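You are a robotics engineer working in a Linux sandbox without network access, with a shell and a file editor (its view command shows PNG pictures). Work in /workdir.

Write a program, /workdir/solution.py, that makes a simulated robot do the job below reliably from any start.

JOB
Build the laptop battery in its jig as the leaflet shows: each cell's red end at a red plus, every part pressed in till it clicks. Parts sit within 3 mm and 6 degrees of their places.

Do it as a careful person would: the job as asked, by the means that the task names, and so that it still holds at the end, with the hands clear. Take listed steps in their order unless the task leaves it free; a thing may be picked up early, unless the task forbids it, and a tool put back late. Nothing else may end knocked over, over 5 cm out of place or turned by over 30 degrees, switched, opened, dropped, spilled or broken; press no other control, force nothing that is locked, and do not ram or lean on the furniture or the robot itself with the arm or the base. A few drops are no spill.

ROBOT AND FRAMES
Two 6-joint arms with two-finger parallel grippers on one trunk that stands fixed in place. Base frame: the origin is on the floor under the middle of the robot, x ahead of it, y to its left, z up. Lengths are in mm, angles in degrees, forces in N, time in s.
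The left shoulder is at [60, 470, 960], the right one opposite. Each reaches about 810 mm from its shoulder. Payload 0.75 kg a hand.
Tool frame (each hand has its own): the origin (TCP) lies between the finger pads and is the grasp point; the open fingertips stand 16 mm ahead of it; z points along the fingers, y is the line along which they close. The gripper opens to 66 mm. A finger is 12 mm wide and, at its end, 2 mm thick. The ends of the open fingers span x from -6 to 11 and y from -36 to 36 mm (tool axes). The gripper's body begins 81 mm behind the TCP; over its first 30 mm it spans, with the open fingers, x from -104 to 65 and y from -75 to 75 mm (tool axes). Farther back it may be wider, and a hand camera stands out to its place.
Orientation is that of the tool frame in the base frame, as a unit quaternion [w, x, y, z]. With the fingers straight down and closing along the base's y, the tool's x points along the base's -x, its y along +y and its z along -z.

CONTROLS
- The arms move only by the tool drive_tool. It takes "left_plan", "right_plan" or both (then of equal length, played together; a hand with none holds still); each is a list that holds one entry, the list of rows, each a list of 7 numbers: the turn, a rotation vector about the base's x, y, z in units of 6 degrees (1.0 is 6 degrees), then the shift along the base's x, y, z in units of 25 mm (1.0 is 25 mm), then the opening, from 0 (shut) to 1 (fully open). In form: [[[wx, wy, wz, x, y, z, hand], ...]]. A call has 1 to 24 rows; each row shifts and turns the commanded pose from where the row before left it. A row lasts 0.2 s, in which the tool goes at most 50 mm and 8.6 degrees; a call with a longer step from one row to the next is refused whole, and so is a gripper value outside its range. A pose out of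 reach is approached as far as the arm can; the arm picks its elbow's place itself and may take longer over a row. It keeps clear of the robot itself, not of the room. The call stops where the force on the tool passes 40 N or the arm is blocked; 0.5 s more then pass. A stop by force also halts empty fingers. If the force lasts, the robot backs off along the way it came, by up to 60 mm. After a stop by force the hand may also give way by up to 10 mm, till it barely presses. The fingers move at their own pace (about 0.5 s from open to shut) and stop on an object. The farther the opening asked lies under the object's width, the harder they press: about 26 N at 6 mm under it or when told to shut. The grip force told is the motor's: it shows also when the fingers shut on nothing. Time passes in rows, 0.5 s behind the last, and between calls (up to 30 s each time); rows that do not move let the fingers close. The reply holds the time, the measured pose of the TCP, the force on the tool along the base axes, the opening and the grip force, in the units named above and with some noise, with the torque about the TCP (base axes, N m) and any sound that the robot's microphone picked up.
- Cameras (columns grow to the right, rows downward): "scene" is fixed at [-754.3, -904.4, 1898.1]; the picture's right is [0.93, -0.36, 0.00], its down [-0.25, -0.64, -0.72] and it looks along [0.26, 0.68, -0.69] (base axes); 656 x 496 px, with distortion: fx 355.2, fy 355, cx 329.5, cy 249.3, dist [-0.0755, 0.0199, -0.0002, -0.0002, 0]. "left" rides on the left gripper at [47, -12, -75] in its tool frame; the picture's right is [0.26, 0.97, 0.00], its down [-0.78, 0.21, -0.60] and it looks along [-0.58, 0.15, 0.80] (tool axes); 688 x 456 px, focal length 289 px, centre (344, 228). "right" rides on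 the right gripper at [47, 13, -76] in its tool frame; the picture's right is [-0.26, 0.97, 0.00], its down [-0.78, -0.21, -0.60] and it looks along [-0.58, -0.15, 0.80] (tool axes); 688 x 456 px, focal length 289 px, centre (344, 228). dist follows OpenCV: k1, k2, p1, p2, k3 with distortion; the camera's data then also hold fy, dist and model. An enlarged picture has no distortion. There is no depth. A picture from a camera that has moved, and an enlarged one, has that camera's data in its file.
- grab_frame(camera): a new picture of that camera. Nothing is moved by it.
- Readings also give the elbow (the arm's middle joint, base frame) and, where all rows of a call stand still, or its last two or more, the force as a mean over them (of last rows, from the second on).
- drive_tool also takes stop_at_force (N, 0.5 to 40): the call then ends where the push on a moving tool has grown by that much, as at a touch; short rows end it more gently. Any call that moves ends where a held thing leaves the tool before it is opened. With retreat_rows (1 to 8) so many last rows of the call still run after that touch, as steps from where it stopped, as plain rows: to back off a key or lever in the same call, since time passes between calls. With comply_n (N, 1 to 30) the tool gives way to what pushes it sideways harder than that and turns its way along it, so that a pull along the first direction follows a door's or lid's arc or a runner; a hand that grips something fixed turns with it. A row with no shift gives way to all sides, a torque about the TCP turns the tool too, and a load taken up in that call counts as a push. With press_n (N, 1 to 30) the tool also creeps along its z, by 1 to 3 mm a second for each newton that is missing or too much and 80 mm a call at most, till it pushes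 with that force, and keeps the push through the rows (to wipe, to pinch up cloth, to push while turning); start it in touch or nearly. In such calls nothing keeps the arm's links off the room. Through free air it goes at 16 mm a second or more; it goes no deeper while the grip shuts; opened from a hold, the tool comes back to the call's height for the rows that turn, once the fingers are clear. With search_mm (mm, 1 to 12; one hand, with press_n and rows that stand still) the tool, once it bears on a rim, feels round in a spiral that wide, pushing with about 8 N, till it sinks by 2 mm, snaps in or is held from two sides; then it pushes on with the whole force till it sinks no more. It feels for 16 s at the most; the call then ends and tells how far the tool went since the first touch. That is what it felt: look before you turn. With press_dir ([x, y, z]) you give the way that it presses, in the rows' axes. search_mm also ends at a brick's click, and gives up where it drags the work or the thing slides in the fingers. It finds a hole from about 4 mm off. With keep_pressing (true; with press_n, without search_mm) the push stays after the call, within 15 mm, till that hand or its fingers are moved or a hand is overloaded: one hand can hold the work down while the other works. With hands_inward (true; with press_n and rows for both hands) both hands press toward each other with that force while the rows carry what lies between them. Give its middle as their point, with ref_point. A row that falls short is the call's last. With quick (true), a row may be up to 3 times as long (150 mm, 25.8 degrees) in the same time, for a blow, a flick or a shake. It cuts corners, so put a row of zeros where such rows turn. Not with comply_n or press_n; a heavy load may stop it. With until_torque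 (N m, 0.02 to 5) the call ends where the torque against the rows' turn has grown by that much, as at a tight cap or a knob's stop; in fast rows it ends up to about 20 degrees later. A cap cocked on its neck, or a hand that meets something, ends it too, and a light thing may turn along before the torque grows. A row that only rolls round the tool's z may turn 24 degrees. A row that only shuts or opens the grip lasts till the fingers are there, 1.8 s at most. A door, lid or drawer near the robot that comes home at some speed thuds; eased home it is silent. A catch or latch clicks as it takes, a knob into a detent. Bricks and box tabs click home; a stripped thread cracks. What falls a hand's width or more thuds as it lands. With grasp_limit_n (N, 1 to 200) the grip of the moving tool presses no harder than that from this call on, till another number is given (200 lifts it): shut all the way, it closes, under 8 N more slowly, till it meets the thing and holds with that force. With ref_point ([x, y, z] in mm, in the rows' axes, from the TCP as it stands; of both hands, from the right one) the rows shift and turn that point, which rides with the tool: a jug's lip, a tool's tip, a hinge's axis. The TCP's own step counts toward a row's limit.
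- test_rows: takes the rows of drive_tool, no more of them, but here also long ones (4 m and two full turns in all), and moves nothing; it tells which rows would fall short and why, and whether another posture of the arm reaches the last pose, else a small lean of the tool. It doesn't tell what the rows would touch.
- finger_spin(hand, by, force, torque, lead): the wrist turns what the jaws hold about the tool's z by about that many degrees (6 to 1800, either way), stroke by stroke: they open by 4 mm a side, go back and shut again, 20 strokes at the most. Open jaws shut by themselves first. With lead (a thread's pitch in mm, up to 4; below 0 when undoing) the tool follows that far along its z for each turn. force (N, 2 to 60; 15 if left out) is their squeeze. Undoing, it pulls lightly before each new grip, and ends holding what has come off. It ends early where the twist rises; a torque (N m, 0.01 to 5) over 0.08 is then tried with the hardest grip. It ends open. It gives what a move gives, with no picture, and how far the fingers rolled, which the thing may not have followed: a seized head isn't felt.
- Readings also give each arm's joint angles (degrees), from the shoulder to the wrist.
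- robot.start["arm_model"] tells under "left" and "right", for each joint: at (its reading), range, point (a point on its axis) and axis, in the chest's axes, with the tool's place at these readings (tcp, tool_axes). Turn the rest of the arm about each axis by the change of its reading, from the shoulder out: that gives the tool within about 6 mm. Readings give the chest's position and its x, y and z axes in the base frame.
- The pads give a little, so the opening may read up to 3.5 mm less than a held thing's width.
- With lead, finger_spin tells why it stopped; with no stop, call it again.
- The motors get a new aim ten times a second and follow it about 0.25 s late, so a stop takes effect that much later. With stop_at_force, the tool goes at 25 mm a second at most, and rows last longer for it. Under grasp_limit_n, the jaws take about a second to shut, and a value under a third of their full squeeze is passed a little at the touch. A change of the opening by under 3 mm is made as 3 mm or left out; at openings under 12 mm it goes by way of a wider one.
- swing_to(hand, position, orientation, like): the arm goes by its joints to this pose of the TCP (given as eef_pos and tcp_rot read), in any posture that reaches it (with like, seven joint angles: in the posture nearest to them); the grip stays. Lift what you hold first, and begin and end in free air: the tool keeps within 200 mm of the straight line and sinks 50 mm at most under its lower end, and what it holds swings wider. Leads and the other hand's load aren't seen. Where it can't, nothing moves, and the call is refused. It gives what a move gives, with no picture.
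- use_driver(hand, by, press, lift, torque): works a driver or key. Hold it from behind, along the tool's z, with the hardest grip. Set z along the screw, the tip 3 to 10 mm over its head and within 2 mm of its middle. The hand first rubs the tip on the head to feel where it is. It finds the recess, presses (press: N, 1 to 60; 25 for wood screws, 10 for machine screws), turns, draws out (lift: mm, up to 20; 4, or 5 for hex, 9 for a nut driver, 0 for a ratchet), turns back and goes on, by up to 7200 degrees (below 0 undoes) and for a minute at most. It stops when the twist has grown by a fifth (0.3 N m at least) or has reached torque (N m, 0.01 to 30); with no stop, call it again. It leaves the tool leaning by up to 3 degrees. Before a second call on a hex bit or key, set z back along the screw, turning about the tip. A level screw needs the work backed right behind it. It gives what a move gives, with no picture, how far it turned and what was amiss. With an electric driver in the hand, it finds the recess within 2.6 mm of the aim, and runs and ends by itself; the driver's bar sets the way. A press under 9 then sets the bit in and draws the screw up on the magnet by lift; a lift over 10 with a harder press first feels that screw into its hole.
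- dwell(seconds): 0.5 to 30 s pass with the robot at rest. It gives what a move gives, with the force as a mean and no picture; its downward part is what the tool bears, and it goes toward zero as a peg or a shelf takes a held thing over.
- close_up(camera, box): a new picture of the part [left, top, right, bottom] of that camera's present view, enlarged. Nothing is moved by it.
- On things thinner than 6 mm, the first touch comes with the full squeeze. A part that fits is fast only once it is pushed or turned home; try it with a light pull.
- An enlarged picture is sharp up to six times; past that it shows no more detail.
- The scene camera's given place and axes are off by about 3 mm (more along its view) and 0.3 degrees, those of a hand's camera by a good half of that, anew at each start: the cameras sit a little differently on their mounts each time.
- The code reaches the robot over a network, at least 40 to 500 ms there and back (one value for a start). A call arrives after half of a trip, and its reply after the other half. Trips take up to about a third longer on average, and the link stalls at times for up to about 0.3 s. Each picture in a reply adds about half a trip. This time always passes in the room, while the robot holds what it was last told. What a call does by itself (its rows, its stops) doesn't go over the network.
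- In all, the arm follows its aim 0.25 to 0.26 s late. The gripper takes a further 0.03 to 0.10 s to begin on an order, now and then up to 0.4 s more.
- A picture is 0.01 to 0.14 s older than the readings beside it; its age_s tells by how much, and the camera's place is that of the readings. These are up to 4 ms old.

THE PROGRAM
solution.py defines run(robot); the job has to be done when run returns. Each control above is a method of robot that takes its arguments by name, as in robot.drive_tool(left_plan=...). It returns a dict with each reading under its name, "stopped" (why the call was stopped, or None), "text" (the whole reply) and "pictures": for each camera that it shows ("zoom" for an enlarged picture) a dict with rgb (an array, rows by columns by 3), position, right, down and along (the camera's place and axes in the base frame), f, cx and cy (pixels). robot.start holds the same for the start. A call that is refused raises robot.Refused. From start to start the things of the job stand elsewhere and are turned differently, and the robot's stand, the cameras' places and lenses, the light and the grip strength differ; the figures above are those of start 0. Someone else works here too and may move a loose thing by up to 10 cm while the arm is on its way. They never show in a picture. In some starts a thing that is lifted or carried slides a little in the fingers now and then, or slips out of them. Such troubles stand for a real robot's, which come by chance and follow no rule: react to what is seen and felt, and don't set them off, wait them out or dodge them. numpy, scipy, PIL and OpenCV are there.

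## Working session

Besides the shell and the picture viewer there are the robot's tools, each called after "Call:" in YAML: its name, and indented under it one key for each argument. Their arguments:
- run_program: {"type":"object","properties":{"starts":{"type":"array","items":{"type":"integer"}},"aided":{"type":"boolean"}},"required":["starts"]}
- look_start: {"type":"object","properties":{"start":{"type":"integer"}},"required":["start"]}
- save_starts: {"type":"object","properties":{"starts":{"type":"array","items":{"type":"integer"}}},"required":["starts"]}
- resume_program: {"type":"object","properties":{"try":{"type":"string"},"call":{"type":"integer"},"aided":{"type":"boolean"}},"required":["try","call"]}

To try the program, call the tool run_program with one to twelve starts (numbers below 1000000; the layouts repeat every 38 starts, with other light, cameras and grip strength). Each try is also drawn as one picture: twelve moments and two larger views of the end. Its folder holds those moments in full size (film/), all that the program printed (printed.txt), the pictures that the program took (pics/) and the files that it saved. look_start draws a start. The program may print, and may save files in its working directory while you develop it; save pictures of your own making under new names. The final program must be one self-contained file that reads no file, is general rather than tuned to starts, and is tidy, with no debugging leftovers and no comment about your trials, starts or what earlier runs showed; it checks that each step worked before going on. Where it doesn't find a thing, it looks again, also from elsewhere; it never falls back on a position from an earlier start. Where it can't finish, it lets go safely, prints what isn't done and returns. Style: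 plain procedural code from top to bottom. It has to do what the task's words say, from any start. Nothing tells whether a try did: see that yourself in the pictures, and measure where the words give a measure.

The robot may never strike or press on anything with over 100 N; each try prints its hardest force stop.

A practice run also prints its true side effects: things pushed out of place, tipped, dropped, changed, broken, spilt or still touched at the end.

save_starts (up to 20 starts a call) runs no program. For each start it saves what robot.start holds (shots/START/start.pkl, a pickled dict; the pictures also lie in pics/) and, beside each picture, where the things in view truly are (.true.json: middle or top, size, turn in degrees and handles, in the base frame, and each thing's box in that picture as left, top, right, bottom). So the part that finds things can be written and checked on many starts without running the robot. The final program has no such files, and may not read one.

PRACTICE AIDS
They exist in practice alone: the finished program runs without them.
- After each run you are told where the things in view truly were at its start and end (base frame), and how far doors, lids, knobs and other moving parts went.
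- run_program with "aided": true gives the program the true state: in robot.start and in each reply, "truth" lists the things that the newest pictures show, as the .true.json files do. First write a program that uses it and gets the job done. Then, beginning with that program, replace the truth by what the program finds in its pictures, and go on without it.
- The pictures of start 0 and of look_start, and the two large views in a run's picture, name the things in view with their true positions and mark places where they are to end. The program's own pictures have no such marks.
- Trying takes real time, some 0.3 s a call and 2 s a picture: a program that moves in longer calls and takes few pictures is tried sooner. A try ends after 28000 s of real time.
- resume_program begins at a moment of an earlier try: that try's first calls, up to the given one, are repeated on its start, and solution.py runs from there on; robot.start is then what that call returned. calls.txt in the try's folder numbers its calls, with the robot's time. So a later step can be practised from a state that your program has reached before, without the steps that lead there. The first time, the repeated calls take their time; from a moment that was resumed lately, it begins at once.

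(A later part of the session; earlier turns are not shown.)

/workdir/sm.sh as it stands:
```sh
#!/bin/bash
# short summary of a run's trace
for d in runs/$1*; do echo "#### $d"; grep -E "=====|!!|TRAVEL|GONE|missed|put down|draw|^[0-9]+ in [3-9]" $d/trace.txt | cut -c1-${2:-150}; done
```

```bash
cd /workdir && ./sm.sh 037 130; grep -v "look \|settle\|push\| spot" runs/037_start76/trace.txt | awk '$1>480 && $1<960' | cut -c1-200 | head -150
```

```text
#### runs/037_start45
104   !! ['heard: snap'] None left [22.64 30.97 15.26] [-4.1  5.5 11.8]
110 ========= controller [21.4  0.  12. ] cpu 35 t 262.4
168   !! ['heard: snap'] None left [37.02 -0.51 13.12] [ 2.7 -1.4 10.2]
174 ========= connector [36.7  0.  11.5] cpu 45 t 392.1
214   !! ['heard: snap'] None right [-15.24 -35.4   10.28] [ 3.1  4.7 14.4]
220 ========= plate [ -4.5 -35.5  12. ] cpu 54 t 479.4
249   !! ['heard: snap'] None right [-9.66 35.53 12.33] [ 1.7  7.3 10. ]
258 ========= plate [-4.5 35.5 12. ] cpu 64 t 561.8
305   !! ['heard: snap'] None right [  7.17 -71.05  20.86] [-2.3 -1.5 16.2]
310 ========= cell [  6.5 -71.   12. ] cpu 79 t 668.7
364   !! ['heard: snap'] None left [ 6.83 -0.13 21.43] [-0.4  3.3 11.5]
369 ========= cell [ 6.5  0.  12. ] cpu 97 t 780.3
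417   !! ['heard: snap'] None left [ 6.99 70.9  20.86] [-2.8  2.5 19.9]
422 ========= cell [ 6.5 71.  12. ] cpu 112 t 863.4
485   !! ['heard: snap'] None right [-15.97 -71.18  20.87] [-2.  -1.2 12.6]
490 ========= cell [-15.5 -71.   12. ] cpu 128 t 985.9
540   !! ['heard: snap'] None left [-15.75   0.92  20.89] [ 1.2 -0.2 16.8]
545 ========= cell [-15.5   0.   12. ] cpu 145 t 1089.1
591   !! ['heard: snap'] None left [-15.9   72.3   20.59] [ 3.3 -3.1  9.2]
596 ========= cell [-15.5  71.   12. ] cpu 163 t 1179.8
663   !! ['heard: snap'] None left [ 0.61 -0.76 24.93] [ 4.3 -3.4 23.9]
668 ========= lid [ 0.   0.  18.5] cpu 170 t 1279.1
#### runs/037_start56
141   !! ['heard: snap'] None left [22.81  0.3  21.02] [ 4.1 -3.2  8.8]
146 ========= controller [21.4  0.  12. ] cpu 34 t 298.8
226   !! ['heard: snap'] None left [36.87  0.14 14.23] [-4.4  7.5  8.6]
232 ========= connector [36.7  0.  11.5] cpu 42 t 444.0
274   !! ['heard: snap'] None right [-15.73 -35.49  13.84] [ 1.7  2.7 12.5]
280 ========= plate [ -4.5 -35.5  12. ] cpu 50 t 529.2
375   !! ['heard: snap'] None left [-4.29 35.97 21.33] [-4.3  4.9 27. ]
380 ========= plate [-4.5 35.5 12. ] cpu 62 t 695.0
429   !! ['heard: snap'] None right [  6.53 -69.19  21.86] [-1.8 -1.3 12.7]
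434 ========= cell [  6.5 -71.   12. ] cpu 77 t 799.9
491   !! ['heard: snap'] None left [ 6.06  1.55 21.1 ] [-1.   0.3 17.9]
496 ========= cell [ 6.5  0.  12. ] cpu 93 t 905.0
549   !! ['heard: snap'] None left [ 6.92 71.65 20.63] [-2.6  2.9  8.2]
554 ========= cell [ 6.5 71.  12. ] cpu 108 t 997.8
615   !! ['heard: snap'] None right [-14.67 -71.12  21.87] [-2.8 -3.2 19.4]
620 ========= cell [-15.5 -71.   12. ] cpu 124 t 1114.3
679   !! ['heard: snap'] None left [-15.49   1.09  20.57] [-0.5  1.3 18.6]
684 ========= cell [-15.5   0.   12. ] cpu 141 t 1223.3
684    TRAVEL lack 3.7 room 16.7 [25.   16.95] left
744   !! ['heard: snap'] None left [-15.24  72.18  20.57] [-1.   1.9 19.6]
749 ========= cell [-15.5  71.   12. ] cpu 158 t 1322.2
769 draw [181.18 112.09   6.59] [-68.7  30.1  -0. ] True
772 drawn [127.18 189.97   6.47] [126.23 141.56  15.81] [119.74 138.29   8.77] [11.23 -5.37 -2.06]
817   !! ['heard: snap'] None left [ 0.08 30.21 17.36] [ 5.  -4.4 18.6]
823 ========= lid [ 0.   0.  18.5] cpu 176 t 1459.8
#### runs/037_start76
109   !! ['heard: snap'] None left [22.79  0.15 14.96] [-7.6  7.3 14.4]
115 ========= controller [21.4  0.  12. ] cpu 34 t 300.1
190   !! ['heard: snap'] None left [36.83  0.23 12.89] [-5.5  5.  14.9]
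196 ========= connector [36.7  0.  11.5] cpu 43 t 477.1
240   !! ['heard: snap'] None right [-16.47 -35.51  14.11] [-1.1 -1.1 10.5]
249 ========= plate [ -4.5 -35.5  12. ] cpu 51 t 608.8
315   !! ['heard: snap'] None left [-17.08  35.19  16.15] [-6.6  6.1 12.2]
321 ========= plate [-4.5 35.5 12. ] cpu 62 t 779.3
390   !! ['heard: snap'] None right [  6.38 -70.04  21.1 ] [-6.6 -8.5 12.6]
395 ========= cell [  6.5 -71.   12. ] cpu 77 t 935.8
451   !! ['heard: snap'] None left [ 7.77  0.61 21.35] [ 6.1 -6.5 14.4]
456 ========= cell [ 6.5  0.  12. ] cpu 94 t 1069.4
471   !! ['heard: thud'] stopped in row 5 (left hand): the held thing left the tool; the commanded pose is now the measured one le
593   !! ['heard: snap'] None left [ 6.22 70.63 20.85] [-2.   1.9 14.1]
598 ========= cell [ 6.5 71.  12. ] cpu 120 t 1403.3
708   !! ['heard: snap'] None right [-15.93 -70.26  21.24] [ 0.7  0.9 17.2]
713 ========= cell [-15.5 -71.   12. ] cpu 140 t 1674.4
790   !! [] stopped in row 9 (left hand): the held thing left the tool; the commanded pose is now the measured one left [ 34.4  35
794    GONE cell [ 34.7  359.8   53.62] -0.4431548011973059
851   !! [] stopped in row 3 (left hand): the held thing left the tool; the commanded pose is now the measured one left [ 41.47 34
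855    GONE cell [ 42.1  345.39  51.72] -0.43832920147980736
955   !! ['heard: snap'] None left [-15.56   2.35  20.61] [ 4.6 -6.6 13.6]
960 ========= cell [-15.5   0.   12. ] cpu 200 t 2294.9
#### runs/037_start77
133   !! ['heard: snap'] None left [22.54 30.95 13.94] [ 3.3 -3.1 15.2]
139 ========= controller [21.4  0.  12. ] cpu 28 t 326.1
195   !! ['heard: snap'] None left [37.68 -0.04 12.97] [-2.6  1.5 15.2]
201 ========= connector [36.7  0.  11.5] cpu 36 t 457.0
242   !! ['heard: snap'] None left [-14.45 -34.96  14.23] [-1.7  1.1 11.9]
248 ========= plate [ -4.5 -35.5  12. ] cpu 44 t 556.1
256    TRAVEL lack 0.5 room 13.6 [25.   14.78] right
339   !! ['heard: snap'] None left [-3.21 35.12 22.11] [ 2.  -2.2 14.8]
344 ========= plate [-4.5 35.5 12. ] cpu 57 t 729.4
396   !! ['heard: snap'] None left [  6.52 -69.83  20.75] [-1.6  1.5 15.2]
401 ========= cell [  6.5 -71.   12. ] cpu 72 t 822.1
442   !! ['heard: snap'] None left [ 7.24  0.68 21.45] [-4.1  3.1 17.5]
447 ========= cell [ 6.5  0.  12. ] cpu 88 t 903.2
495   !! ['heard: snap'] None left [ 6.95 71.98 21.21] [ 0.7 -1.1 17.6]
500 ========= cell [ 6.5 71.  12. ] cpu 99 t 986.4
550   !! ['heard: snap'] None left [-15.48 -69.65  21.27] [-5.5  5.6  7.1]
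555 ========= cell [-15.5 -71.   12. ] cpu 114 t 1081.4
604   !! ['heard: snap'] None left [-15.84   0.99  21.41] [-3.6  2.4 14.1]
609 ========= cell [-15.5   0.   12. ] cpu 131 t 1176.7
655   !! ['heard: snap'] None left [-15.94  72.21  21.74] [-3.4  0.8 10.2]
660 ========= cell [-15.5  71.   12. ] cpu 143 t 1262.8
665    TRAVEL lack 2.4 room 19.6 [19.98 25.  ] left
708   !! ['heard: snap'] None left [  0.03 -43.96  17.81] [-3.5  2.9 15.8]
714 ========= lid [ 0.   0.  18.5] cpu 149 t 1351.3
#### runs/037_start78
125   !! ['heard: snap'] None left [22.02 30.45 15.02] [-2.9  5.3 11.5]
135 ========= controller [21.4  0.  12. ] cpu 31 t 335.7
195   !! ['heard: snap'] None left [37.47 12.37 15.77] [-2.8  2.  13.7]
205 ========= connector [36.7  0.  11.5] cpu 41 t 478.9
243   !! ['heard: snap'] None right [ -4.24 -35.75  13.32] [-0.7  0.5 10.3]
249 ========= plate [ -4.5 -35.5  12. ] cpu 48 t 545.5
280   !! ['heard: snap'] None right [-4.03 35.6  13.67] [-0.8  2.4  7.7]
286 ========= plate [-4.5 35.5 12. ] cpu 58 t 609.3
343   !! ['heard: snap'] None right [  6.24 -69.93  21.32] [-1.4 -0.2  7.8]
348 ========= cell [  6.5 -71.   12. ] cpu 73 t 737.0
406   !! ['heard: snap'] None right [ 6.5  -0.05 21.13] [-1.5 -2.6 19.6]
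411 ========= cell [ 6.5  0.  12. ] cpu 91 t 861.8
479   !! ['heard: snap'] None right [ 7.59 71.78 21.06] [-2.8 -3.6 15.5]
484 ========= cell [ 6.5 71.  12. ] cpu 106 t 1000.5
548   !! ['heard: snap'] None right [-15.33 -70.87  21.03] [-1.5 -1.1 18. ]
553 ========= cell [-15.5 -71.   12. ] cpu 122 t 1138.6
605   !! ['heard: snap'] None right [-15.23   0.56  21.02] [-1.1 -0.3 11.5]
610 ========= cell [-15.5   0.   12. ] cpu 139 t 1261.6
671   !! ['heard: snap'] None right [-15.77  71.22  21.03] [-2.1 -0.2 15.5]
676 ========= cell [-15.5  71.   12. ] cpu 157 t 1392.4
682    TRAVEL lack 0.4 room 17.0 [22.47 17.02] right
695 draw [229.56 -75.01   5.82] [-71.45 -22.81   0.  ] True
698 drawn [ 131.43 -106.33    5.82] [164.79 -94.77  11.95] [162.23 -96.5    7.5 ] [ 8.6   4.61 -0.99]
744   !! ['heard: snap'] None right [  0.2  -30.6   17.99] [-2.9 -3.6 13.8]
750 ========= lid [ 0.   0.  18.5] cpu 187 t 1531.8
#### runs/037_start79
135   !! ['heard: snap'] None right [21.75  0.64 20.97] [-2.3 -2.6  8.5]
140 ========= controller [21.4  0.  12. ] cpu 25 t 311.9
232 in 4.708074818539052
234   !! ['heard: snap'] None right [36.33  0.06 15.58] [-2.4 -2.4  9.3]
240 ========= connector [36.7  0.  11.5] cpu 48 t 528.2
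267   !! ['heard: snap'] None right [ -3.85 -35.35  12.52] [1.4 0.4 6.2]
273 ========= plate [ -4.5 -35.5  12. ] cpu 55 t 581.7
310   !! ['heard: snap'] None right [-4.74 35.57 13.28] [2.2 1.9 9.5]
316 ========= plate [-4.5 35.5 12. ] cpu 63 t 644.8
368   !! ['heard: snap'] None right [  6.39 -70.19  21.02] [ 4.4  1.9 12.8]
373 ========= cell [  6.5 -71.   12. ] cpu 73 t 759.6
430   !! ['heard: snap'] None right [ 6.79  2.15 21.14] [2.7 1.  7.3]
435 ========= cell [ 6.5  0.  12. ] cpu 89 t 889.7
498   !! ['heard: snap'] None right [ 7.31 70.8  20.87] [ 1.6  3.5 17.7]
503 ========= cell [ 6.5 71.  12. ] cpu 105 t 1016.9
556   !! ['heard: snap'] None right [-15.1  -70.5   21.17] [4.2 3.2 8.6]
561 ========= cell [-15.5 -71.   12. ] cpu 116 t 1132.1
618   !! ['heard: snap'] None right [-15.77   0.74  20.77] [ 0.5  0.  13.8]
623 ========= cell [-15.5   0.   12. ] cpu 132 t 1258.8
685   !! ['heard: snap'] None right [-14.67  72.15  20.58] [ 4.   5.2 12.8]
690 ========= cell [-15.5  71.   12. ] cpu 149 t 1389.4
696    TRAVEL lack 0.8 room 21.2 [19.47 24.59] right
740   !! ['heard: snap'] None right [  0.68 -29.51  18.74] [ 4.9  2.8 15.3]
746 ========= lid [ 0.   0.  18.5] cpu 155 t 1473.3
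#### runs/037_start8
56    TRAVEL lack 0.9 room 10.2 [25.   10.19] right
131   !! ['heard: snap'] None left [22.17  0.34 20.78] [-3.6  4.5 13.5]
136 ========= controller [21.4  0.  12. ] cpu 36 t 320.1
148    TRAVEL lack 0.8 room 18.9 [25.  18.9] left
151    GONE connector [-69.94  38.82   5.58] -0.5220947265999315
222   !! ['heard: snap'] None left [37.71  0.41 13.03] [-5.4  6.5 10. ]
228 ========= connector [36.7  0.  11.5] cpu 53 t 533.3
272   !! ['heard: snap'] None right [-15.22 -35.51  10.15] [-3.1 -2.7 13.6]
278 ========= plate [ -4.5 -35.5  12. ] cpu 62 t 628.0
352   !! ['heard: snap'] None left [-4.88 34.86 21.61] [ 0.  -1.1 13.1]
357 ========= plate [-4.5 35.5 12. ] cpu 72 t 763.5
407   !! ['heard: snap'] None right [  6.5  -70.11  20.62] [-2.5 -1.6 11.6]
412 ========= cell [  6.5 -71.   12. ] cpu 87 t 880.5
471   !! ['heard: snap'] None left [ 5.72  0.63 21.49] [-4.4  4.5  7.1]
476 ========= cell [ 6.5  0.  12. ] cpu 104 t 1001.0
528   !! ['heard: snap'] None left [ 6.55 70.74 20.84] [ 0.8 -1.8 12.3]
533 ========= cell [ 6.5 71.  12. ] cpu 120 t 1102.7
594   !! ['heard: snap'] None right [-15.57 -70.11  20.89] [-1.9 -3.   5.9]
599 ========= cell [-15.5 -71.   12. ] cpu 136 t 1231.0
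660   !! ['heard: snap'] None left [-15.22   1.28  20.81] [-2.8  3.9 10.4]
665 ========= cell [-15.5   0.   12. ] cpu 154 t 1357.2
732   !! ['heard: snap'] None left [-15.64  71.17  20.59] [ 3.2 -4.8 13.8]
737 ========= cell [-15.5  71.   12. ] cpu 169 t 1478.6
831   !! ['heard: snap'] None right [ 0.4  31.05 19.62] [ 1.   2.9 14.4]
841 ========= lid [ 0.   0.  18.5] cpu 185 t 1704.9
#### runs/037_start80
124   !! ['heard: snap'] None left [22.27 30.71 15.85] [ 5.5 -5.7  8.7]
134 ========= controller [21.4  0.  12. ] cpu 34 t 348.3
222 in 4.960586049193729
224   !! ['heard: snap'] None right [36.61 -0.13 14.32] [4.  4.1 8.8]
230 ========= connector [36.7  0.  11.5] cpu 49 t 530.6
266   !! ['heard: snap'] None right [ -4.07 -35.52  13.05] [-0.5 -2.6  6.7]
272 ========= plate [ -4.5 -35.5  12. ] cpu 57 t 591.1
311   !! ['heard: snap'] None right [ 5.1  35.52 11.15] [-3.7 -6.2 14.7]
317 ========= plate [-4.5 35.5 12. ] cpu 64 t 657.7
357   !! ['heard: snap'] None right [  6.45 -70.89  20.9 ] [ 2.7 -0.1 15.1]
362 ========= cell [  6.5 -71.   12. ] cpu 75 t 727.1
425   !! ['heard: snap'] None right [ 7.05 -0.27 21.25] [ 3.2  3.2 14.3]
430 ========= cell [ 6.5  0.  12. ] cpu 92 t 859.6
493   !! ['heard: snap'] None right [ 6.95 71.02 20.96] [ 2.2 -0.1 17.3]
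498 ========= cell [ 6.5 71.  12. ] cpu 107 t 993.3
562   !! ['heard: snap'] None right [-14.24 -70.53  21.17] [ 2.2  0.8 15.7]
567 ========= cell [-15.5 -71.   12. ] cpu 119 t 1123.3
619   !! ['heard: snap'] None right [-15.59   0.94  21.19] [-1.1 -2.3  9.7]
624 ========= cell [-15.5   0.   12. ] cpu 136 t 1242.7
679   !! ['heard: snap'] None right [-14.84  71.73  21.4 ] [ 1.9  1.3 10.1]
684 ========= cell [-15.5  71.   12. ] cpu 153 t 1366.2
752   !! ['heard: snap'] None right [ 0.1   0.37 25.34] [-1.9 -3.3 22.7]
757 ========= lid [ 0.   0.  18.5] cpu 159 t 1465.5
#### runs/037_start81
161   !! ['heard: snap'] None right [22.19  0.7  20.39] [ 4.7  3.5 15.4]
166 ========= controller [21.4  0.  12. ] cpu 34 t 447.6
234   !! ['heard: snap'] None right [37.01 -1.29 14.32] [-5.1 -2.3 13.3]
240 ========= connector [36.7  0.  11.5] cpu 43 t 612.7
286   !! ['heard: snap'] None right [ -4.89 -35.33  14.16] [3.2 3.6 8.8]
292 ========= plate [ -4.5 -35.5  12. ] cpu 51 t 706.1
333   !! ['heard: snap'] None right [-4.2  35.63 13.68] [ 1.1  3.3 12.1]
339 ========= plate [-4.5 35.5 12. ] cpu 58 t 791.7
397   !! ['heard: snap'] None right [  6.83 -71.    20.5 ] [ 1.7  0.8 11.2]
402 ========= cell [  6.5 -71.   12. ] cpu 69 t 935.3
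454   !! ['heard: snap'] None right [ 6.71  0.71 20.73] [0.2 0.3 7.7]
459 ========= cell [ 6.5  0.  12. ] cpu 83 t 1078.7
523   !! ['heard: snap'] None right [ 7.39 71.18 20.51] [-2.4 -3.5 15.1]
528 ========= cell [ 6.5 71.  12. ] cpu 99 t 1227.4
592   !! ['heard: snap'] None right [-14.45 -71.48  20.35] [-1.5 -1.1 16.2]
597 ========= cell [-15.5 -71.   12. ] cpu 110 t 1380.0
655   !! ['heard: snap'] None right [-15.96  -0.46  20.59] [-5.4 -3.4 12.2]
660 ========= cell [-15.5   0.   12. ] cpu 127 t 1525.4
712   !! ['heard: snap'] None right [-15.13  71.29  20.62] [ 1.8  2.9 10.8]
717 ========= cell [-15.5  71.   12. ] cpu 144 t 1668.0
761   !! ['heard: snap'] None right [  0.29 -30.69  15.74] [-2.4 -0.9 16.4]
767 ========= lid [ 0.   0.  18.5] cpu 149 t 1759.0
#### runs/037_start82
72   !! [] stopped in row 4 (right hand): the held thing left the tool; the commanded pose is now the measured one right [ 154.69 
162   !! ['heard: snap'] None right [22.41 -0.5  20.71] [-3.1 -2.9 15.7]
167 ========= controller [21.4  0.  12. ] cpu 35 t 395.6
230   !! ['heard: snap'] None right [ 37.1  -10.64  16.34] [0.3 1.1 8.2]
236 ========= connector [36.7  0.  11.5] cpu 44 t 543.4
275   !! ['heard: snap'] None right [ -4.67 -35.29  12.26] [5.6 4.6 8.7]
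281 ========= plate [ -4.5 -35.5  12. ] cpu 51 t 615.0
335   !! ['heard: snap'] None right [-3.3  35.89 21.7 ] [2.3 2.3 5.5]
340 ========= plate [-4.5 35.5 12. ] cpu 59 t 707.3
404   !! ['heard: snap'] None right [  6.74 -70.91  21.08] [-3.1 -1.6 11.3]
409 ========= cell [  6.5 -71.   12. ] cpu 70 t 846.4
432   !! [] stopped in row 6 (left hand): the held thing left the tool; the commanded pose is now the measured one left [ 88.35 18
498   !! ['heard: snap'] None right [ 6.18 -0.75 20.71] [-3.4 -3.6 14.1]
503 ========= cell [ 6.5  0.  12. ] cpu 92 t 1070.9
575   !! ['heard: snap'] None right [ 6.65 70.1  20.37] [-2.6 -2.6 18.4]
< truncated lines 239-240 >
....5]
643 ========= cell [-15.5 -71.   12. ] cpu 120 t 1352.8
701   !! ['heard: snap'] None right [-15.1   -0.4   20.63] [ 1.9  2.9 14.6]
706 ========= cell [-15.5   0.   12. ] cpu 137 t 1494.3
766   !! ['heard: snap'] None right [-14.56  70.1   20.32] [-0.1  0.6 20.4]
771 ========= cell [-15.5  71.   12. ] cpu 153 t 1631.7
792 draw [232.72   3.78   4.04] [-74.91   3.73   0.  ] True
795 drawn [154.57  57.39   3.73] [170.84   3.88  16.3 ] [163.11   6.81   7.46] [10.99  5.26  2.93]
841   !! ['heard: snap'] None right [  0.31 -45.93  18.92] [-0.7 -2.1 13.2]
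847 ========= lid [ 0.   0.  18.5] cpu 179 t 1781.5
#### runs/037_start85
113   !! ['heard: snap'] None left [21.77 29.57 14.87] [-5.   5.3  7.9]
123 ========= controller [21.4  0.  12. ] cpu 35 t 296.9
194   !! ['heard: snap'] None left [37.11  9.9  16.32] [-6.9  8.6  9.9]
205 ========= connector [36.7  0.  11.5] cpu 45 t 452.5
246   !! ['heard: snap'] None right [ -4.5  -35.33  13.53] [-3.7 -2.9  9.5]
252 ========= plate [ -4.5 -35.5  12. ] cpu 54 t 522.3
287 in 4.485906863902318
289   !! ['heard: snap'] None right [-11.05  36.21  16.07] [-6.4 -8.6 12.9]
299 ========= plate [-4.5 35.5 12. ] cpu 63 t 611.9
357   !! ['heard: snap'] None right [  6.23 -70.6   21.12] [-1.4 -0.9 17.6]
362 ========= cell [  6.5 -71.   12. ] cpu 78 t 723.6
418   !! ['heard: snap'] None right [ 5.98  0.16 21.5 ] [-3.5 -1.9 16.4]
423 ========= cell [ 6.5  0.  12. ] cpu 96 t 852.1
477   !! ['heard: snap'] None left [ 6.57 71.28 21.57] [ 6.2 -5.8 10.5]
482 ========= cell [ 6.5 71.  12. ] cpu 112 t 964.4
536   !! ['heard: snap'] None right [-15.41 -70.01  21.28] [ 0.4  0.1 14.8]
541 ========= cell [-15.5 -71.   12. ] cpu 128 t 1079.6
599   !! ['heard: snap'] None right [-15.69   0.2   21.14] [ 2.3  3.7 15.4]
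604 ========= cell [-15.5   0.   12. ] cpu 145 t 1215.5
654   !! ['heard: snap'] None left [-16.23  70.74  21.48] [-3.2  3.1  7.2]
659 ========= cell [-15.5  71.   12. ] cpu 163 t 1323.1
769   !! ['heard: snap'] None right [ 0.09 30.88 20.07] [-2.7 -4.9 18.5]
775 ========= lid [ 0.   0.  18.5] cpu 176 t 1552.8
#### runs/037_start86
130 in 3.454681969382014
173   !! ['heard: snap'] None right [22.35  1.15 15.33] [4.3 4.  7.7]
201 ========= controller [21.4  0.  12. ] cpu 36 t 432.7
261 in 4.791990970409047
420   !! ['heard: snap'] None right [37.47  0.51 19.82] [ 1.5  0.3 11.8]
425 ========= connector [36.7  0.  11.5] cpu 57 t 748.9
465   !! ['heard: snap'] None right [ -4.26 -35.74  14.08] [-0.5 -1.   5.8]
471 ========= plate [ -4.5 -35.5  12. ] cpu 65 t 818.2
504   !! ['heard: snap'] None right [ 5.64 35.76 10.91] [ 0.  -2.5  7.9]
510 ========= plate [-4.5 35.5 12. ] cpu 72 t 877.7
558   !! ['heard: snap'] None right [  6.55 -70.31  20.62] [ 1.2  0.3 10.7]
563 ========= cell [  6.5 -71.   12. ] cpu 82 t 958.0
614   !! ['heard: snap'] None right [ 5.69  0.46 20.8 ] [ 0.1  0.3 13.5]
619 ========= cell [ 6.5  0.  12. ] cpu 98 t 1082.2
655   !! ['heard: snap'] None right [ 6.47 72.11 13.08] [-6.  -6.9 14.4]
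661 ========= cell [ 6.5 71.  12. ] cpu 114 t 1177.4
716   !! ['heard: snap'] None right [-15.79 -70.29  20.25] [ 3.3  2.  19.7]
721 ========= cell [-15.5 -71.   12. ] cpu 125 t 1298.3
778   !! ['heard: snap'] None right [-14.77   0.6   20.71] [ 2.9  0.9 11.5]
783 ========= cell [-15.5   0.   12. ] cpu 142 t 1428.9
835   !! ['heard: snap'] None right [-15.01  71.84  20.63] [ 0.1 -0.6 17.9]
840 ========= cell [-15.5  71.   12. ] cpu 157 t 1544.9
842    TRAVEL lack 2.8 room 18.6 [25.   18.61] right
846    TRAVEL lack 1.1 room 14.8 [21.9  14.83] right
862 draw [224.61 -40.14   5.79] [-60.93 -43.74   0.  ] True
865 drawn [ 140.94 -100.21    5.79] [170.58 -79.84  13.11] [168.01 -80.77   7.5 ] [9.56 5.43 0.75]
911   !! ['heard: snap'] None right [  0.23 -29.79  17.56] [ 2.8  1.7 20.1]
917 ========= lid [ 0.   0.  18.5] cpu 182 t 1680.7
481    search [-105.58   96.95  276.51] left 141 ['cell']
483    search [-80.01 125.8  267.66] left 125 ['cell']
485    search [ 37.65 219.68 264.82] left 115 ['cell']
487    search [101.23 211.43 271.6 ] left 109 ['cell']
489    search [ 86.53 386.76 180.8 ] left 102 ['cell']
491    search [117.63 193.28 263.23] left 101 ['cell']
493    search [ 87.88  72.78 260.77] left 98 ['cell']
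495    search [133.71 111.62 255.21] left 89 ['cell']
497    search [-24.27  -5.99 259.1 ] left 86 ['cell']
502    search [-122.66 -128.65  262.64] left 81 ['cell']
504    search [-144.43  -91.69  273.67] left 54 ['cell']
506    search [-254.96  -72.61  275.67] left 44 ['cell']
508    search [-16.73 -89.33 190.83] left 40 ['cell']
513    search [-158.53  299.41  264.4 ] left 39 ['cell']
516    search [ 68.68  21.83 232.99] left 37 ['cell']
521    search [ -83.15 -266.13  270.65] left 35 ['cell']
523    search [ -18.5  -294.65  273.53] left 16 ['cell']
525    search [ -54.42 -384.01  265.23] left 10 ['cell']
527    search [ 142.11 -379.5   260.18] left 3 ['cell']
532    search [150.09 437.48 261.46] left 1 ['cell']
534    seen cell share 0.98 seen 96 sur 0.4 paint 0.85/1.00 [   0.      0.25 -179.9    -0.41  269.73    7.46] true [0, 270, 9] 90.0/0
536    seen cell share 0.92 seen 204 sur 0.3 paint 0.92/1.00 [ -0.     0.46 179.91  -0.02 269.66   8.52] true [0, 270, 9] 90.0/0
536 off 263.76008730411996 False False 0
536 PLAN cell [ -0.02 269.66   8.52] 1.4 l w18 tip[0, 0, -1] a[0.0, -0.0, -1.0]
540    pick share 0.96 seen 115 sur 1.3 paint 0.90/0.94 [  0.13 269.27   8.54] true [0, 270, 9] 90.0/0
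548    held first_grasp share 0.98 seen 146 sur 0.1 paint 0.88/0.88 w 17.2 d [ 0.    0.46 -0.2 ] [ 0.18  0.08 -0.02] at [ -0.25 268.67  38.6 ] true [0, 269, 39] 90.0/1
548 PLAN cell [ -0.25 268.67  38.6 ] 1.2 l w18 tip[0, -1, -1] a[-0.0, 0.0, -1.0]
552    held first_grasp share 0.97 seen 154 sur 1.2 paint 0.80/0.78 w 17.2 d [ 0.    1.26 -0.36] [ 0.47  0.04 -0.58] at [ 6.04 71.98 45.8 ] true [6, 71, 46] -90.0/8
552        shell share 0.81 seen 381 sur 0.0 [-0.   -0.   -0.01  0.02 -0.09 -0.  ]
566      lower want [ 3.53 -2.35 13.98] is [ 3.73 -0.07 -0.03  0.63 -0.93 13.73] F [ 11.9 -10.8  -4.4]
567      lower want [ 0.  -0.5  4. ] is [ 0.11 -0.07  0.04  0.03 -0.17  4.07] F [10.9 -9.9 -4.7]
569    held grasp share 0.95 seen 143 sur 0.4 paint 0.72/0.84 w 17.2 d [ 0.    1.13 -0.35] [ 0.45  0.03 -0.72] at [ 6.73 70.75 16.06] true [7, 70, 16] -90.0/2
569 in 0.2808438146406848
574    seen cell share 0.88 seen 108 sur 0.1 paint 0.77/0.74 [-0.1   0.   -0.18  6.56 70.97 11.76] true [7, 70, 12] -90.0/0
574 off 0.3372082637150518 True False 0
590      touch [ 6.56 70.97 21.  ] tip [ 6.4  70.27 21.47] F [ 3.3 -1.8  2.5]
593   !! ['heard: snap'] None left [ 6.22 70.63 20.85] [-2.   1.9 14.1]
598    seen cell share 0.96 seen 98 sur 0.6 paint 0.70/0.75 [-0.29  0.   -0.05  6.76 71.43 11.69] true [7, 71, 12] -90.0/0
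598 off 0.0653557116708939 True True 1
598 ========= cell [ 6.5 71.  12. ] cpu 120 t 1403.3
600    search [-69.19   6.87 259.67] left 154 ['cell']
602    search [-96.71 -23.14 271.61] left 133 ['cell']
608    search [ -93.54 -185.68  267.9 ] left 119 ['cell']
610    search [  19.32 -218.49  265.01] left 97 ['cell']
612    search [  67.58 -190.07  266.92] left 85 ['cell']
617    search [-13.01 127.67 251.96] left 83 ['cell']
619    search [-32.82 149.02 261.1 ] left 73 ['cell']
621    search [-65.67 195.27 275.16] left 70 ['cell']
623    search [-198.5    61.56  273.2 ] left 44 ['cell']
625    search [-215.82   -4.22  272.19] left 39 ['cell']
630    search [-221.9  -181.64  264.88] left 37 ['cell']
632    search [-241.68 -163.89  271.93] left 32 ['cell']
634    search [-239.1  -258.32  269.92] left 29 ['cell']
636    search [-201.14 -438.16  271.39] left 22 ['cell']
639    search [-183.65  185.87  271.01] left 19 ['cell']
641    search [-120.99  410.89  273.9 ] left 7 ['cell']
643    search [-108.01  457.47  270.38] left 2 ['cell']
646    search [ 96.56 298.44 263.74] left 1 ['cell']
648    seen cell share 1.00 seen 95 sur 3.7 paint 0.91/0.97 [ -1.45  -1.34  93.02  52.45 366.46  -0.35] true [53, 366, 1] 3.0/0
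650    seen cell share 0.91 seen 193 sur 0.6 paint 0.89/1.00 [ -0.43  -0.26  93.44  52.33 366.25   0.87] true [53, 366, 1] 3.0/0
650 off 482.3575225857782 False False 0
650 PLAN cell [ 52.33 366.25   0.87] 2.4 l w18 tip[0, 20, -1] a[0.0, -0.0, -1.0]
654    pick share 0.99 seen 113 sur 0.3 paint 0.90/1.00 [ 52.49 366.27   0.9 ] true [53, 366, 1] 3.0/0
668    held first_grasp share 0.89 seen 121 sur 0.6 paint 0.85/0.80 w 17.2 d [0.   0.9  0.37] [-0.49 -0.23  0.1 ] at [ 52.78 366.67  28.86] true [53, 367, 30] 3.0/0
668 PLAN cell [ 52.78 366.67  28.86] 2.2 l w18 tip[0, 21, -2] a[0.0, -0.0, -1.0]
671    held first_grasp share 0.91 seen 116 sur 0.7 paint 0.76/0.73 w 17.2 d [0.   0.82 0.04] [-0.64 -0.17  0.34] at [-14.53 -74.63  50.93] true [-14, -75, 52] -91.0/17
671        shell share 0.84 seen 353 sur 0.1 [ 0.   -0.   -0.04  0.08 -0.14  0.01]
682      lower want [-3.53  2.35 13.98] is [-3.62 -0.11 -0.17 -0.96  1.54 15.28] F [-8.2 12.9  1.2]
683      lower want [-0.   0.5  6. ] is [ 0.1   0.15  0.14 -0.49  0.28  6.48] F [-9.2 14.2  1.9]
685    held grasp share 0.75 seen 106 sur 2.0 paint 0.74/0.73 w 17.2 d [ 0.    0.6  -0.08] [-0.4   0.07  0.27] at [-15.67 -70.43  18.54] true [-16, -71, 19] -90.0/15
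685    held grasp share 0.91 seen 106 sur 2.4 paint 0.66/0.77 w 17.2 d [ 0.   -0.27 -0.02] [-0.12  0.05  0.13] at [-15.73 -70.14  18.67] true [-16, -71, 19] -90.0/15
685 in 0.9343508006352366
694    seen cell share 1.00 seen 94 sur 1.6 paint 0.72/0.94 [ -0.37 -15.     0.1  -14.91 -70.5   11.55] true [-15, -71, 12] -90.0/9
694 off 0.9996483459334722 True False 0
704      touch [-14.91 -70.5   21.  ] tip [-14.77 -70.44  21.94] F [1.1 1.6 3.4]
708   !! ['heard: snap'] None right [-15.93 -70.26  21.24] [ 0.7  0.9 17.2]
713    seen cell share 0.94 seen 107 sur 0.5 paint 0.73/0.92 [ -0.44   0.    -0.04 -15.27 -70.25  11.97] true [-15, -71, 12] -90.0/12
713 off 0.7699894537703207 True True 1
713 ========= cell [-15.5 -71.   12. ] cpu 140 t 1674.4
720    search [-41.32 107.74 245.06] left 154 ['cell']
725    search [-144.11 -133.85  257.6 ] left 132 ['cell']
730    search [-187.99   75.29  258.66] left 113 ['cell']
732    search [-231.19   63.38  264.42] left 105 ['cell']
734    search [-254.7    72.66  264.45] left 97 ['cell']
737    search [-24.3   91.76 192.44] left 94 ['cell']
742    search [-255.78 -156.29  260.82] left 91 ['cell']
746    search [-92.78 238.54 264.72] left 80 ['cell']
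748    search [-201.68  224.54  279.33] left 59 ['cell']
750    search [-179.59  349.31  272.54] left 50 ['cell']
752    search [-41.62 300.78 263.6 ] left 44 ['cell']
754    search [ 74.12 323.52 253.94] left 40 ['cell']
759    search [   1.84 -331.69  268.77] left 38 ['cell']
761    search [ -24.19 -322.05  272.94] left 19 ['cell']
763    search [-100.52 -319.97  272.25] left 15 ['cell']
765    search [-134.61 -303.02  271.5 ] left 10 ['cell']
767    search [-171.38 -348.58  270.67] left 6 ['cell']
769    search [ -58.73 -474.23  270.34] left 1 ['cell']
772    seen cell share 1.00 seen 95 sur 0.5 paint 0.91/1.00 [  -0.43    0.77 -121.37    2.02  420.4    -0.14] true [2, 421, 1] 149.0/24
774    seen cell share 0.96 seen 190 sur 0.1 paint 0.83/1.00 [  -0.89    1.58 -121.51    1.84  420.4     0.36] true [2, 421, 1] 149.0/24
774 off 470.1184619245518 False False 0
774 PLAN cell [  1.84 420.4    0.36] 1.4 l w18 tip[0, 0, 0] a[0.0, -0.0, -1.0]
778    pick share 0.98 seen 115 sur 0.8 paint 0.90/0.97 [  1.99 420.08   0.93] true [2, 421, 1] 149.0/24
789    held first_grasp share 0.95 seen 143 sur 0.2 paint 0.81/0.85 w 17.2 d [-0.   -0.13 -0.37] [ 0.06  0.08 -0.2 ] at [  2.68 420.49  29.85] true [2, 421, 30] 149.0/24
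789 PLAN cell [  2.68 420.49  29.85] 1.3 l w18 tip[0, 0, 0] a[-0.0, -0.0, -1.0]
790   !! [] stopped in row 9 (left hand): the held thing left the tool; the commanded pose is now the measured one left [ 34.4  359.82  53.64] [ 1.2 -1.2  0.3]
794    search [-84.93 369.15 240.54] left 153 ['cell']
794    GONE cell [ 34.7  359.8   53.62] -0.4431548011973059
796    search [-96.56 366.45 263.16] left 137 ['cell']
798    search [-55.31 332.63 265.09] left 128 ['cell']
800    search [-88.69 280.8  279.04] left 119 ['cell']
802    search [-83.62 348.54 265.9 ] left 107 ['cell']
804    search [-85.87 452.98 270.17] left 105 ['cell']
806    search [-120.34  341.38  258.5 ] left 104 ['cell']
808    search [-132.68  245.88  274.88] left 100 ['cell']
810    search [-199.68  167.97  273.22] left 88 ['cell']
812    search [-234.88   59.61  252.73] left 66 ['cell']
814    search [-250.82   42.56  254.21] left 50 ['cell']
819    search [-171.67 -286.89  266.01] left 48 ['cell']
821    search [-194.59 -296.4   273.46] left 25 ['cell']
823    search [-142.84 -387.3   275.14] left 20 ['cell']
826    search [  39.92 -159.07  232.34] left 3 ['cell']
829    search [ -52.17 -460.77  256.54] left 1 ['cell']
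833    seen cell share 1.00 seen 96 sur 0.3 paint 0.85/1.00 [  -1.91    2.6  -109.72   28.61  363.89    1.47] true [28, 364, 1] 160.0/124
835    seen cell share 0.92 seen 202 sur 0.4 paint 0.86/1.00 [  -0.71    0.89 -109.6    28.72  363.91    0.95] true [28, 364, 1] 160.0/124
835 off 407.6733188441958 False False 0
835 PLAN cell [ 28.72 363.91   0.95] 1.4 l w18 tip[0, 0, 0] a[0.0, -0.0, -1.0]
839    pick share 0.95 seen 114 sur 0.5 paint 0.90/0.97 [ 28.87 363.91   1.05] true [28, 364, 1] 160.0/124
850    held first_grasp share 0.95 seen 138 sur 0.3 paint 0.80/0.85 w 16.8 d [0.   0.26 0.03] [ 0.53 -0.03  0.04] at [ 28.98 364.36  29.53] true [29, 365, 30] 160.0/124
850 PLAN cell [ 28.98 364.36  29.53] 1.2 l w18 tip[0, -1, 0] a[-0.0, 0.0, -1.0]
851   !! [] stopped in row 3 (left hand): the held thing left the tool; the commanded pose is now the measured one left [ 41.47 345.53  51.91] [ 3.1 -0.6  0.2]
855    search [-64.37 258.31 242.88] left 153 ['cell']
855    GONE cell [ 42.1  345.39  51.72] -0.43832920147980736
857    search [-85.58 289.86 267.31] left 138 ['cell']
859    search [-72.23 277.12 270.32] left 128 ['cell']
861    search [-29.61 256.18 266.98] left 115 ['cell']
863    search [-60.64 209.51 263.09] left 108 ['cell']
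865    search [-130.51  216.05  275.58] left 99 ['cell']
867    search [-93.83 148.96 264.36] left 89 ['cell']
869    search [-63.33  57.33 259.51] left 75 ['cell']
874    search [ -63.57 -128.95  267.  ] left 63 ['cell']
879    search [-237.79   43.73  250.15] left 37 ['cell']
881    search [-232.56   63.08  267.58] left 34 ['cell']
883    search [-195.13  193.57  271.47] left 27 ['cell']
885    search [-165.28  449.28  270.13] left 22 ['cell']
889    search [  90.   -261.94  264.32] left 20 ['cell']
891    search [ 109.65 -244.3   269.45] left 13 ['cell']
893    search [ -64.03 -266.3   264.12] left 12 ['cell']
895    search [-103.04 -245.58  265.36] left 2 ['cell']
897    search [-126.76 -426.14  258.77] left 1 ['cell']
901    seen cell share 0.99 seen 95 sur 2.6 paint 0.79/1.00 [  -0.12    0.13 -109.4    45.64  361.35   -0.25] true [45, 362, 1] 161.0/117
```

View /workdir/runs/037_start76/film.png

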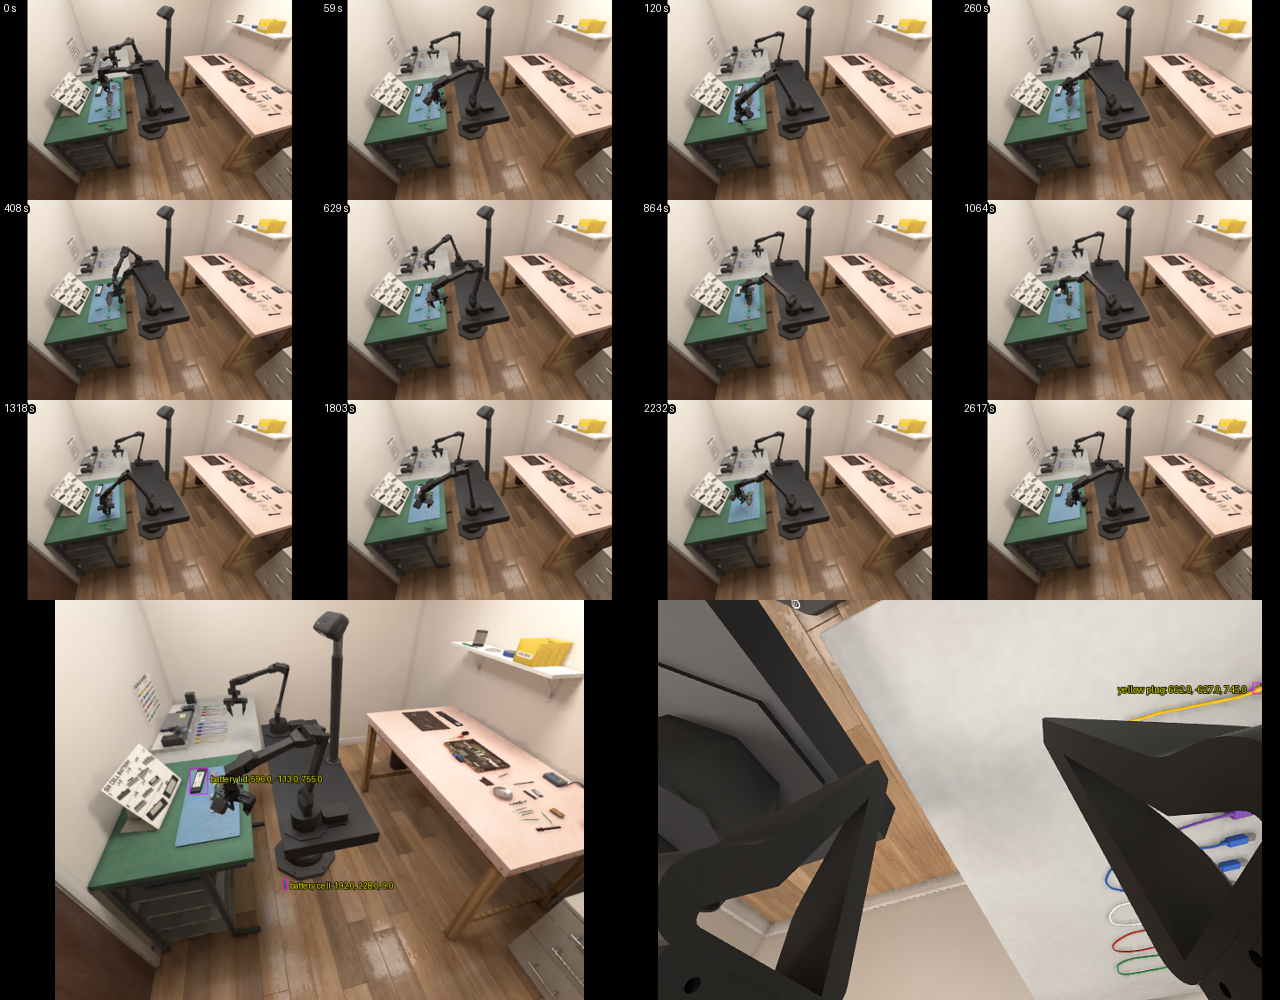

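```bash
cd /workdir && awk '$1>=456 && $1<=480' runs/037_start76/trace.txt | cut -c1-260; grep -h "held thing left" runs/0[23]*/trace.txt | wc -l;  grep "held thing left" runs/0[23]*/trace.txt | sed 's/; the commanded pose is now the measured one//' | cut -c1-200
```

```text
456        look l [-37.  48.  61. -10.  62. -30.] share 0.79 seen 1312 sur 1.0 [-0.02  0.03 -0.01 -0.07 -0.25 -0.07] 
456    seen cell share 0.91 seen 93 sur 1.2 paint 0.78/0.81 [ 0.03 -0.    0.01  6.59  0.58 12.22] true [7, 0, 12] -90.0/7
456 off 1.2600381437401071 True True 1
456 ========= cell [ 6.5  0.  12. ] cpu 94 t 1069.4
458        look l [-29.  32.  93.  -2.  73. -25.] share 0.95 seen 354 sur 0.6 [ 0.01 -0.03  0.03  0.24  0.14  0.14] 
458    seen cell share 1.00 seen 93 sur 0.8 paint 0.79/1.00 [  -0.02   -0.39  174.54 -102.53  191.73    7.72] true [-102, 192, 9] 84.0/0
460        look l [-15.  38.  91. -25.  75.  20.] share 0.92 seen 584 sur 1.8 [-0.04 -0.04  0.08  0.45  0.19  0.41] 
460    seen cell share 0.92 seen 202 sur 0.3 paint 0.89/1.00 [  -0.07   -1.45  174.11 -102.36  191.49    8.6 ] true [-102, 192, 9] 84.0/0
460 off 213.27006400665712 False False 0
460 PLAN cell [-102.36  191.49    8.6 ] 1.4 l w18 tip[0, 0, -1] a[0.0, -0.0, -1.0]
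464        look l [ -37.   21.  114.    8.   47. -122.] share 0.96 seen 146 sur 0.1 [ 0.01 -0.02 -0.    0.05  0.01  0.05] 
464    pick share 0.93 seen 116 sur 0.2 paint 0.90/0.97 [-102.27  191.6     8.56] true [-102, 192, 9] 84.0/0
468        settle [ 0.21 -0.1   0.16 -0.21  0.66 -0.55]
471   !! ['heard: thud'] stopped in row 5 (left hand): the held thing left the tool; the commanded pose is now the measured one left [-103.36  190.86   38.03] [-0.7  1.5 -0.3]
472        look l [ -36.   21.  115.    7.   45. -121.] share 0.95 seen 222 sur 0.7 [ 0.04 -0.03 -0.   -0.05  0.09 -0.01] 
475        look l [ -36.   12.  113.    7.   55. -136.] share 0.88 seen 181 sur 0.3 [ 0.03 -0.01  0.02  0.12  0.2  -0.06] 
475    seen cell share 0.67 seen 3 sur 0.0 paint 0.25/0.11 [ -0.13   0.07 -57.07 -80.   131.85   8.92] true [7, 0, 12] -90.0/7
477        look l [-49.  15. 113.  29.  56. -81.] share 0.89 seen 653 sur 4.5 [-0.11 -0.1   0.09  0.59 -0.05  0.93] 
477    seen cell share 0.29 seen 213 sur 17.8 paint -0.53/1.00 [  -0.28   -0.02  179.83 -109.97  192.03   37.69] true [0, 270, 9] 90.0/0
479        look l [ -43.   10.  101.    6.   70. -103.] share 0.87 seen 610 sur 1.5 [ 0.04 -0.09  0.    0.5   0.18  0.22] 
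479    search [-128.77   99.75  266.68] left 170 ['cell']
14
runs/021_start3/trace.txt:65   !! [] stopped in row 18 (right hand): the held thing left the tool right [  9.66 -54.54  68.93] [ 1.5  0.  -0.4]
runs/021_start3/trace.txt:83   !! [] stopped in row 10 (right hand): the held thing left the tool right [37.1  40.97 62.31] [2.7 3.  0.7]
runs/021_start7/trace.txt:419   !! [] stopped in row 3 (right hand): the held thing left the tool right [  7.19 -66.15  30.97] [1.8 0.4 0.2]
runs/030_start1/trace.txt:558   !! [] stopped in row 5 (left hand): the held thing left the tool left [ 32.48 334.57  48.67] [ 0.1 -0.6  0.6]
runs/030_start2/trace.txt:364   !! [] stopped in row 7 (left hand): the held thing left the tool left [-36.17 133.6   56.17] [ 0.4 -1.3 -0.1]
runs/030_start2/trace.txt:443   !! [] stopped in row 9 (left hand): the held thing left the tool left [ 87.17 124.01  72.33] [-4.5  5.2 -1.4]
runs/030_start8/trace.txt:765   !! [] stopped in row 7 (left hand): the held thing left the tool left [-38.09  27.37  37.13] [0.6 0.1 0. ]
runs/031_start17/trace.txt:62   !! [] stopped in row 5 (right hand): the held thing left the tool right [ 133.79 -197.5    59.53] [-0.9 -1.2  0.3]
runs/031_start17/trace.txt:419   !! [] stopped in row 6 (left hand): the held thing left the tool left [ -0.36 192.17  36.27] [-0.21  0.69 -4.81]
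runs/037_start76/trace.txt:471   !! ['heard: thud'] stopped in row 5 (left hand): the held thing left the tool left [-103.36  190.86   38.03] [-0.7  1.5 -0.3]
runs/037_start76/trace.txt:790   !! [] stopped in row 9 (left hand): the held thing left the tool left [ 34.4  359.82  53.64] [ 1.2 -1.2  0.3]
runs/037_start76/trace.txt:851   !! [] stopped in row 3 (left hand): the held thing left the tool left [ 41.47 345.53  51.91] [ 3.1 -0.6  0.2]
runs/037_start82/trace.txt:72   !! [] stopped in row 4 (right hand): the held thing left the tool right [ 154.69 -194.6    78.41] [-1.3  0.4 -0.5]
runs/037_start82/trace.txt:432   !! [] stopped in row 6 (left hand): the held thing left the tool left [ 88.35 188.85  37.37] [10.56 -6.59 -4.74]
```

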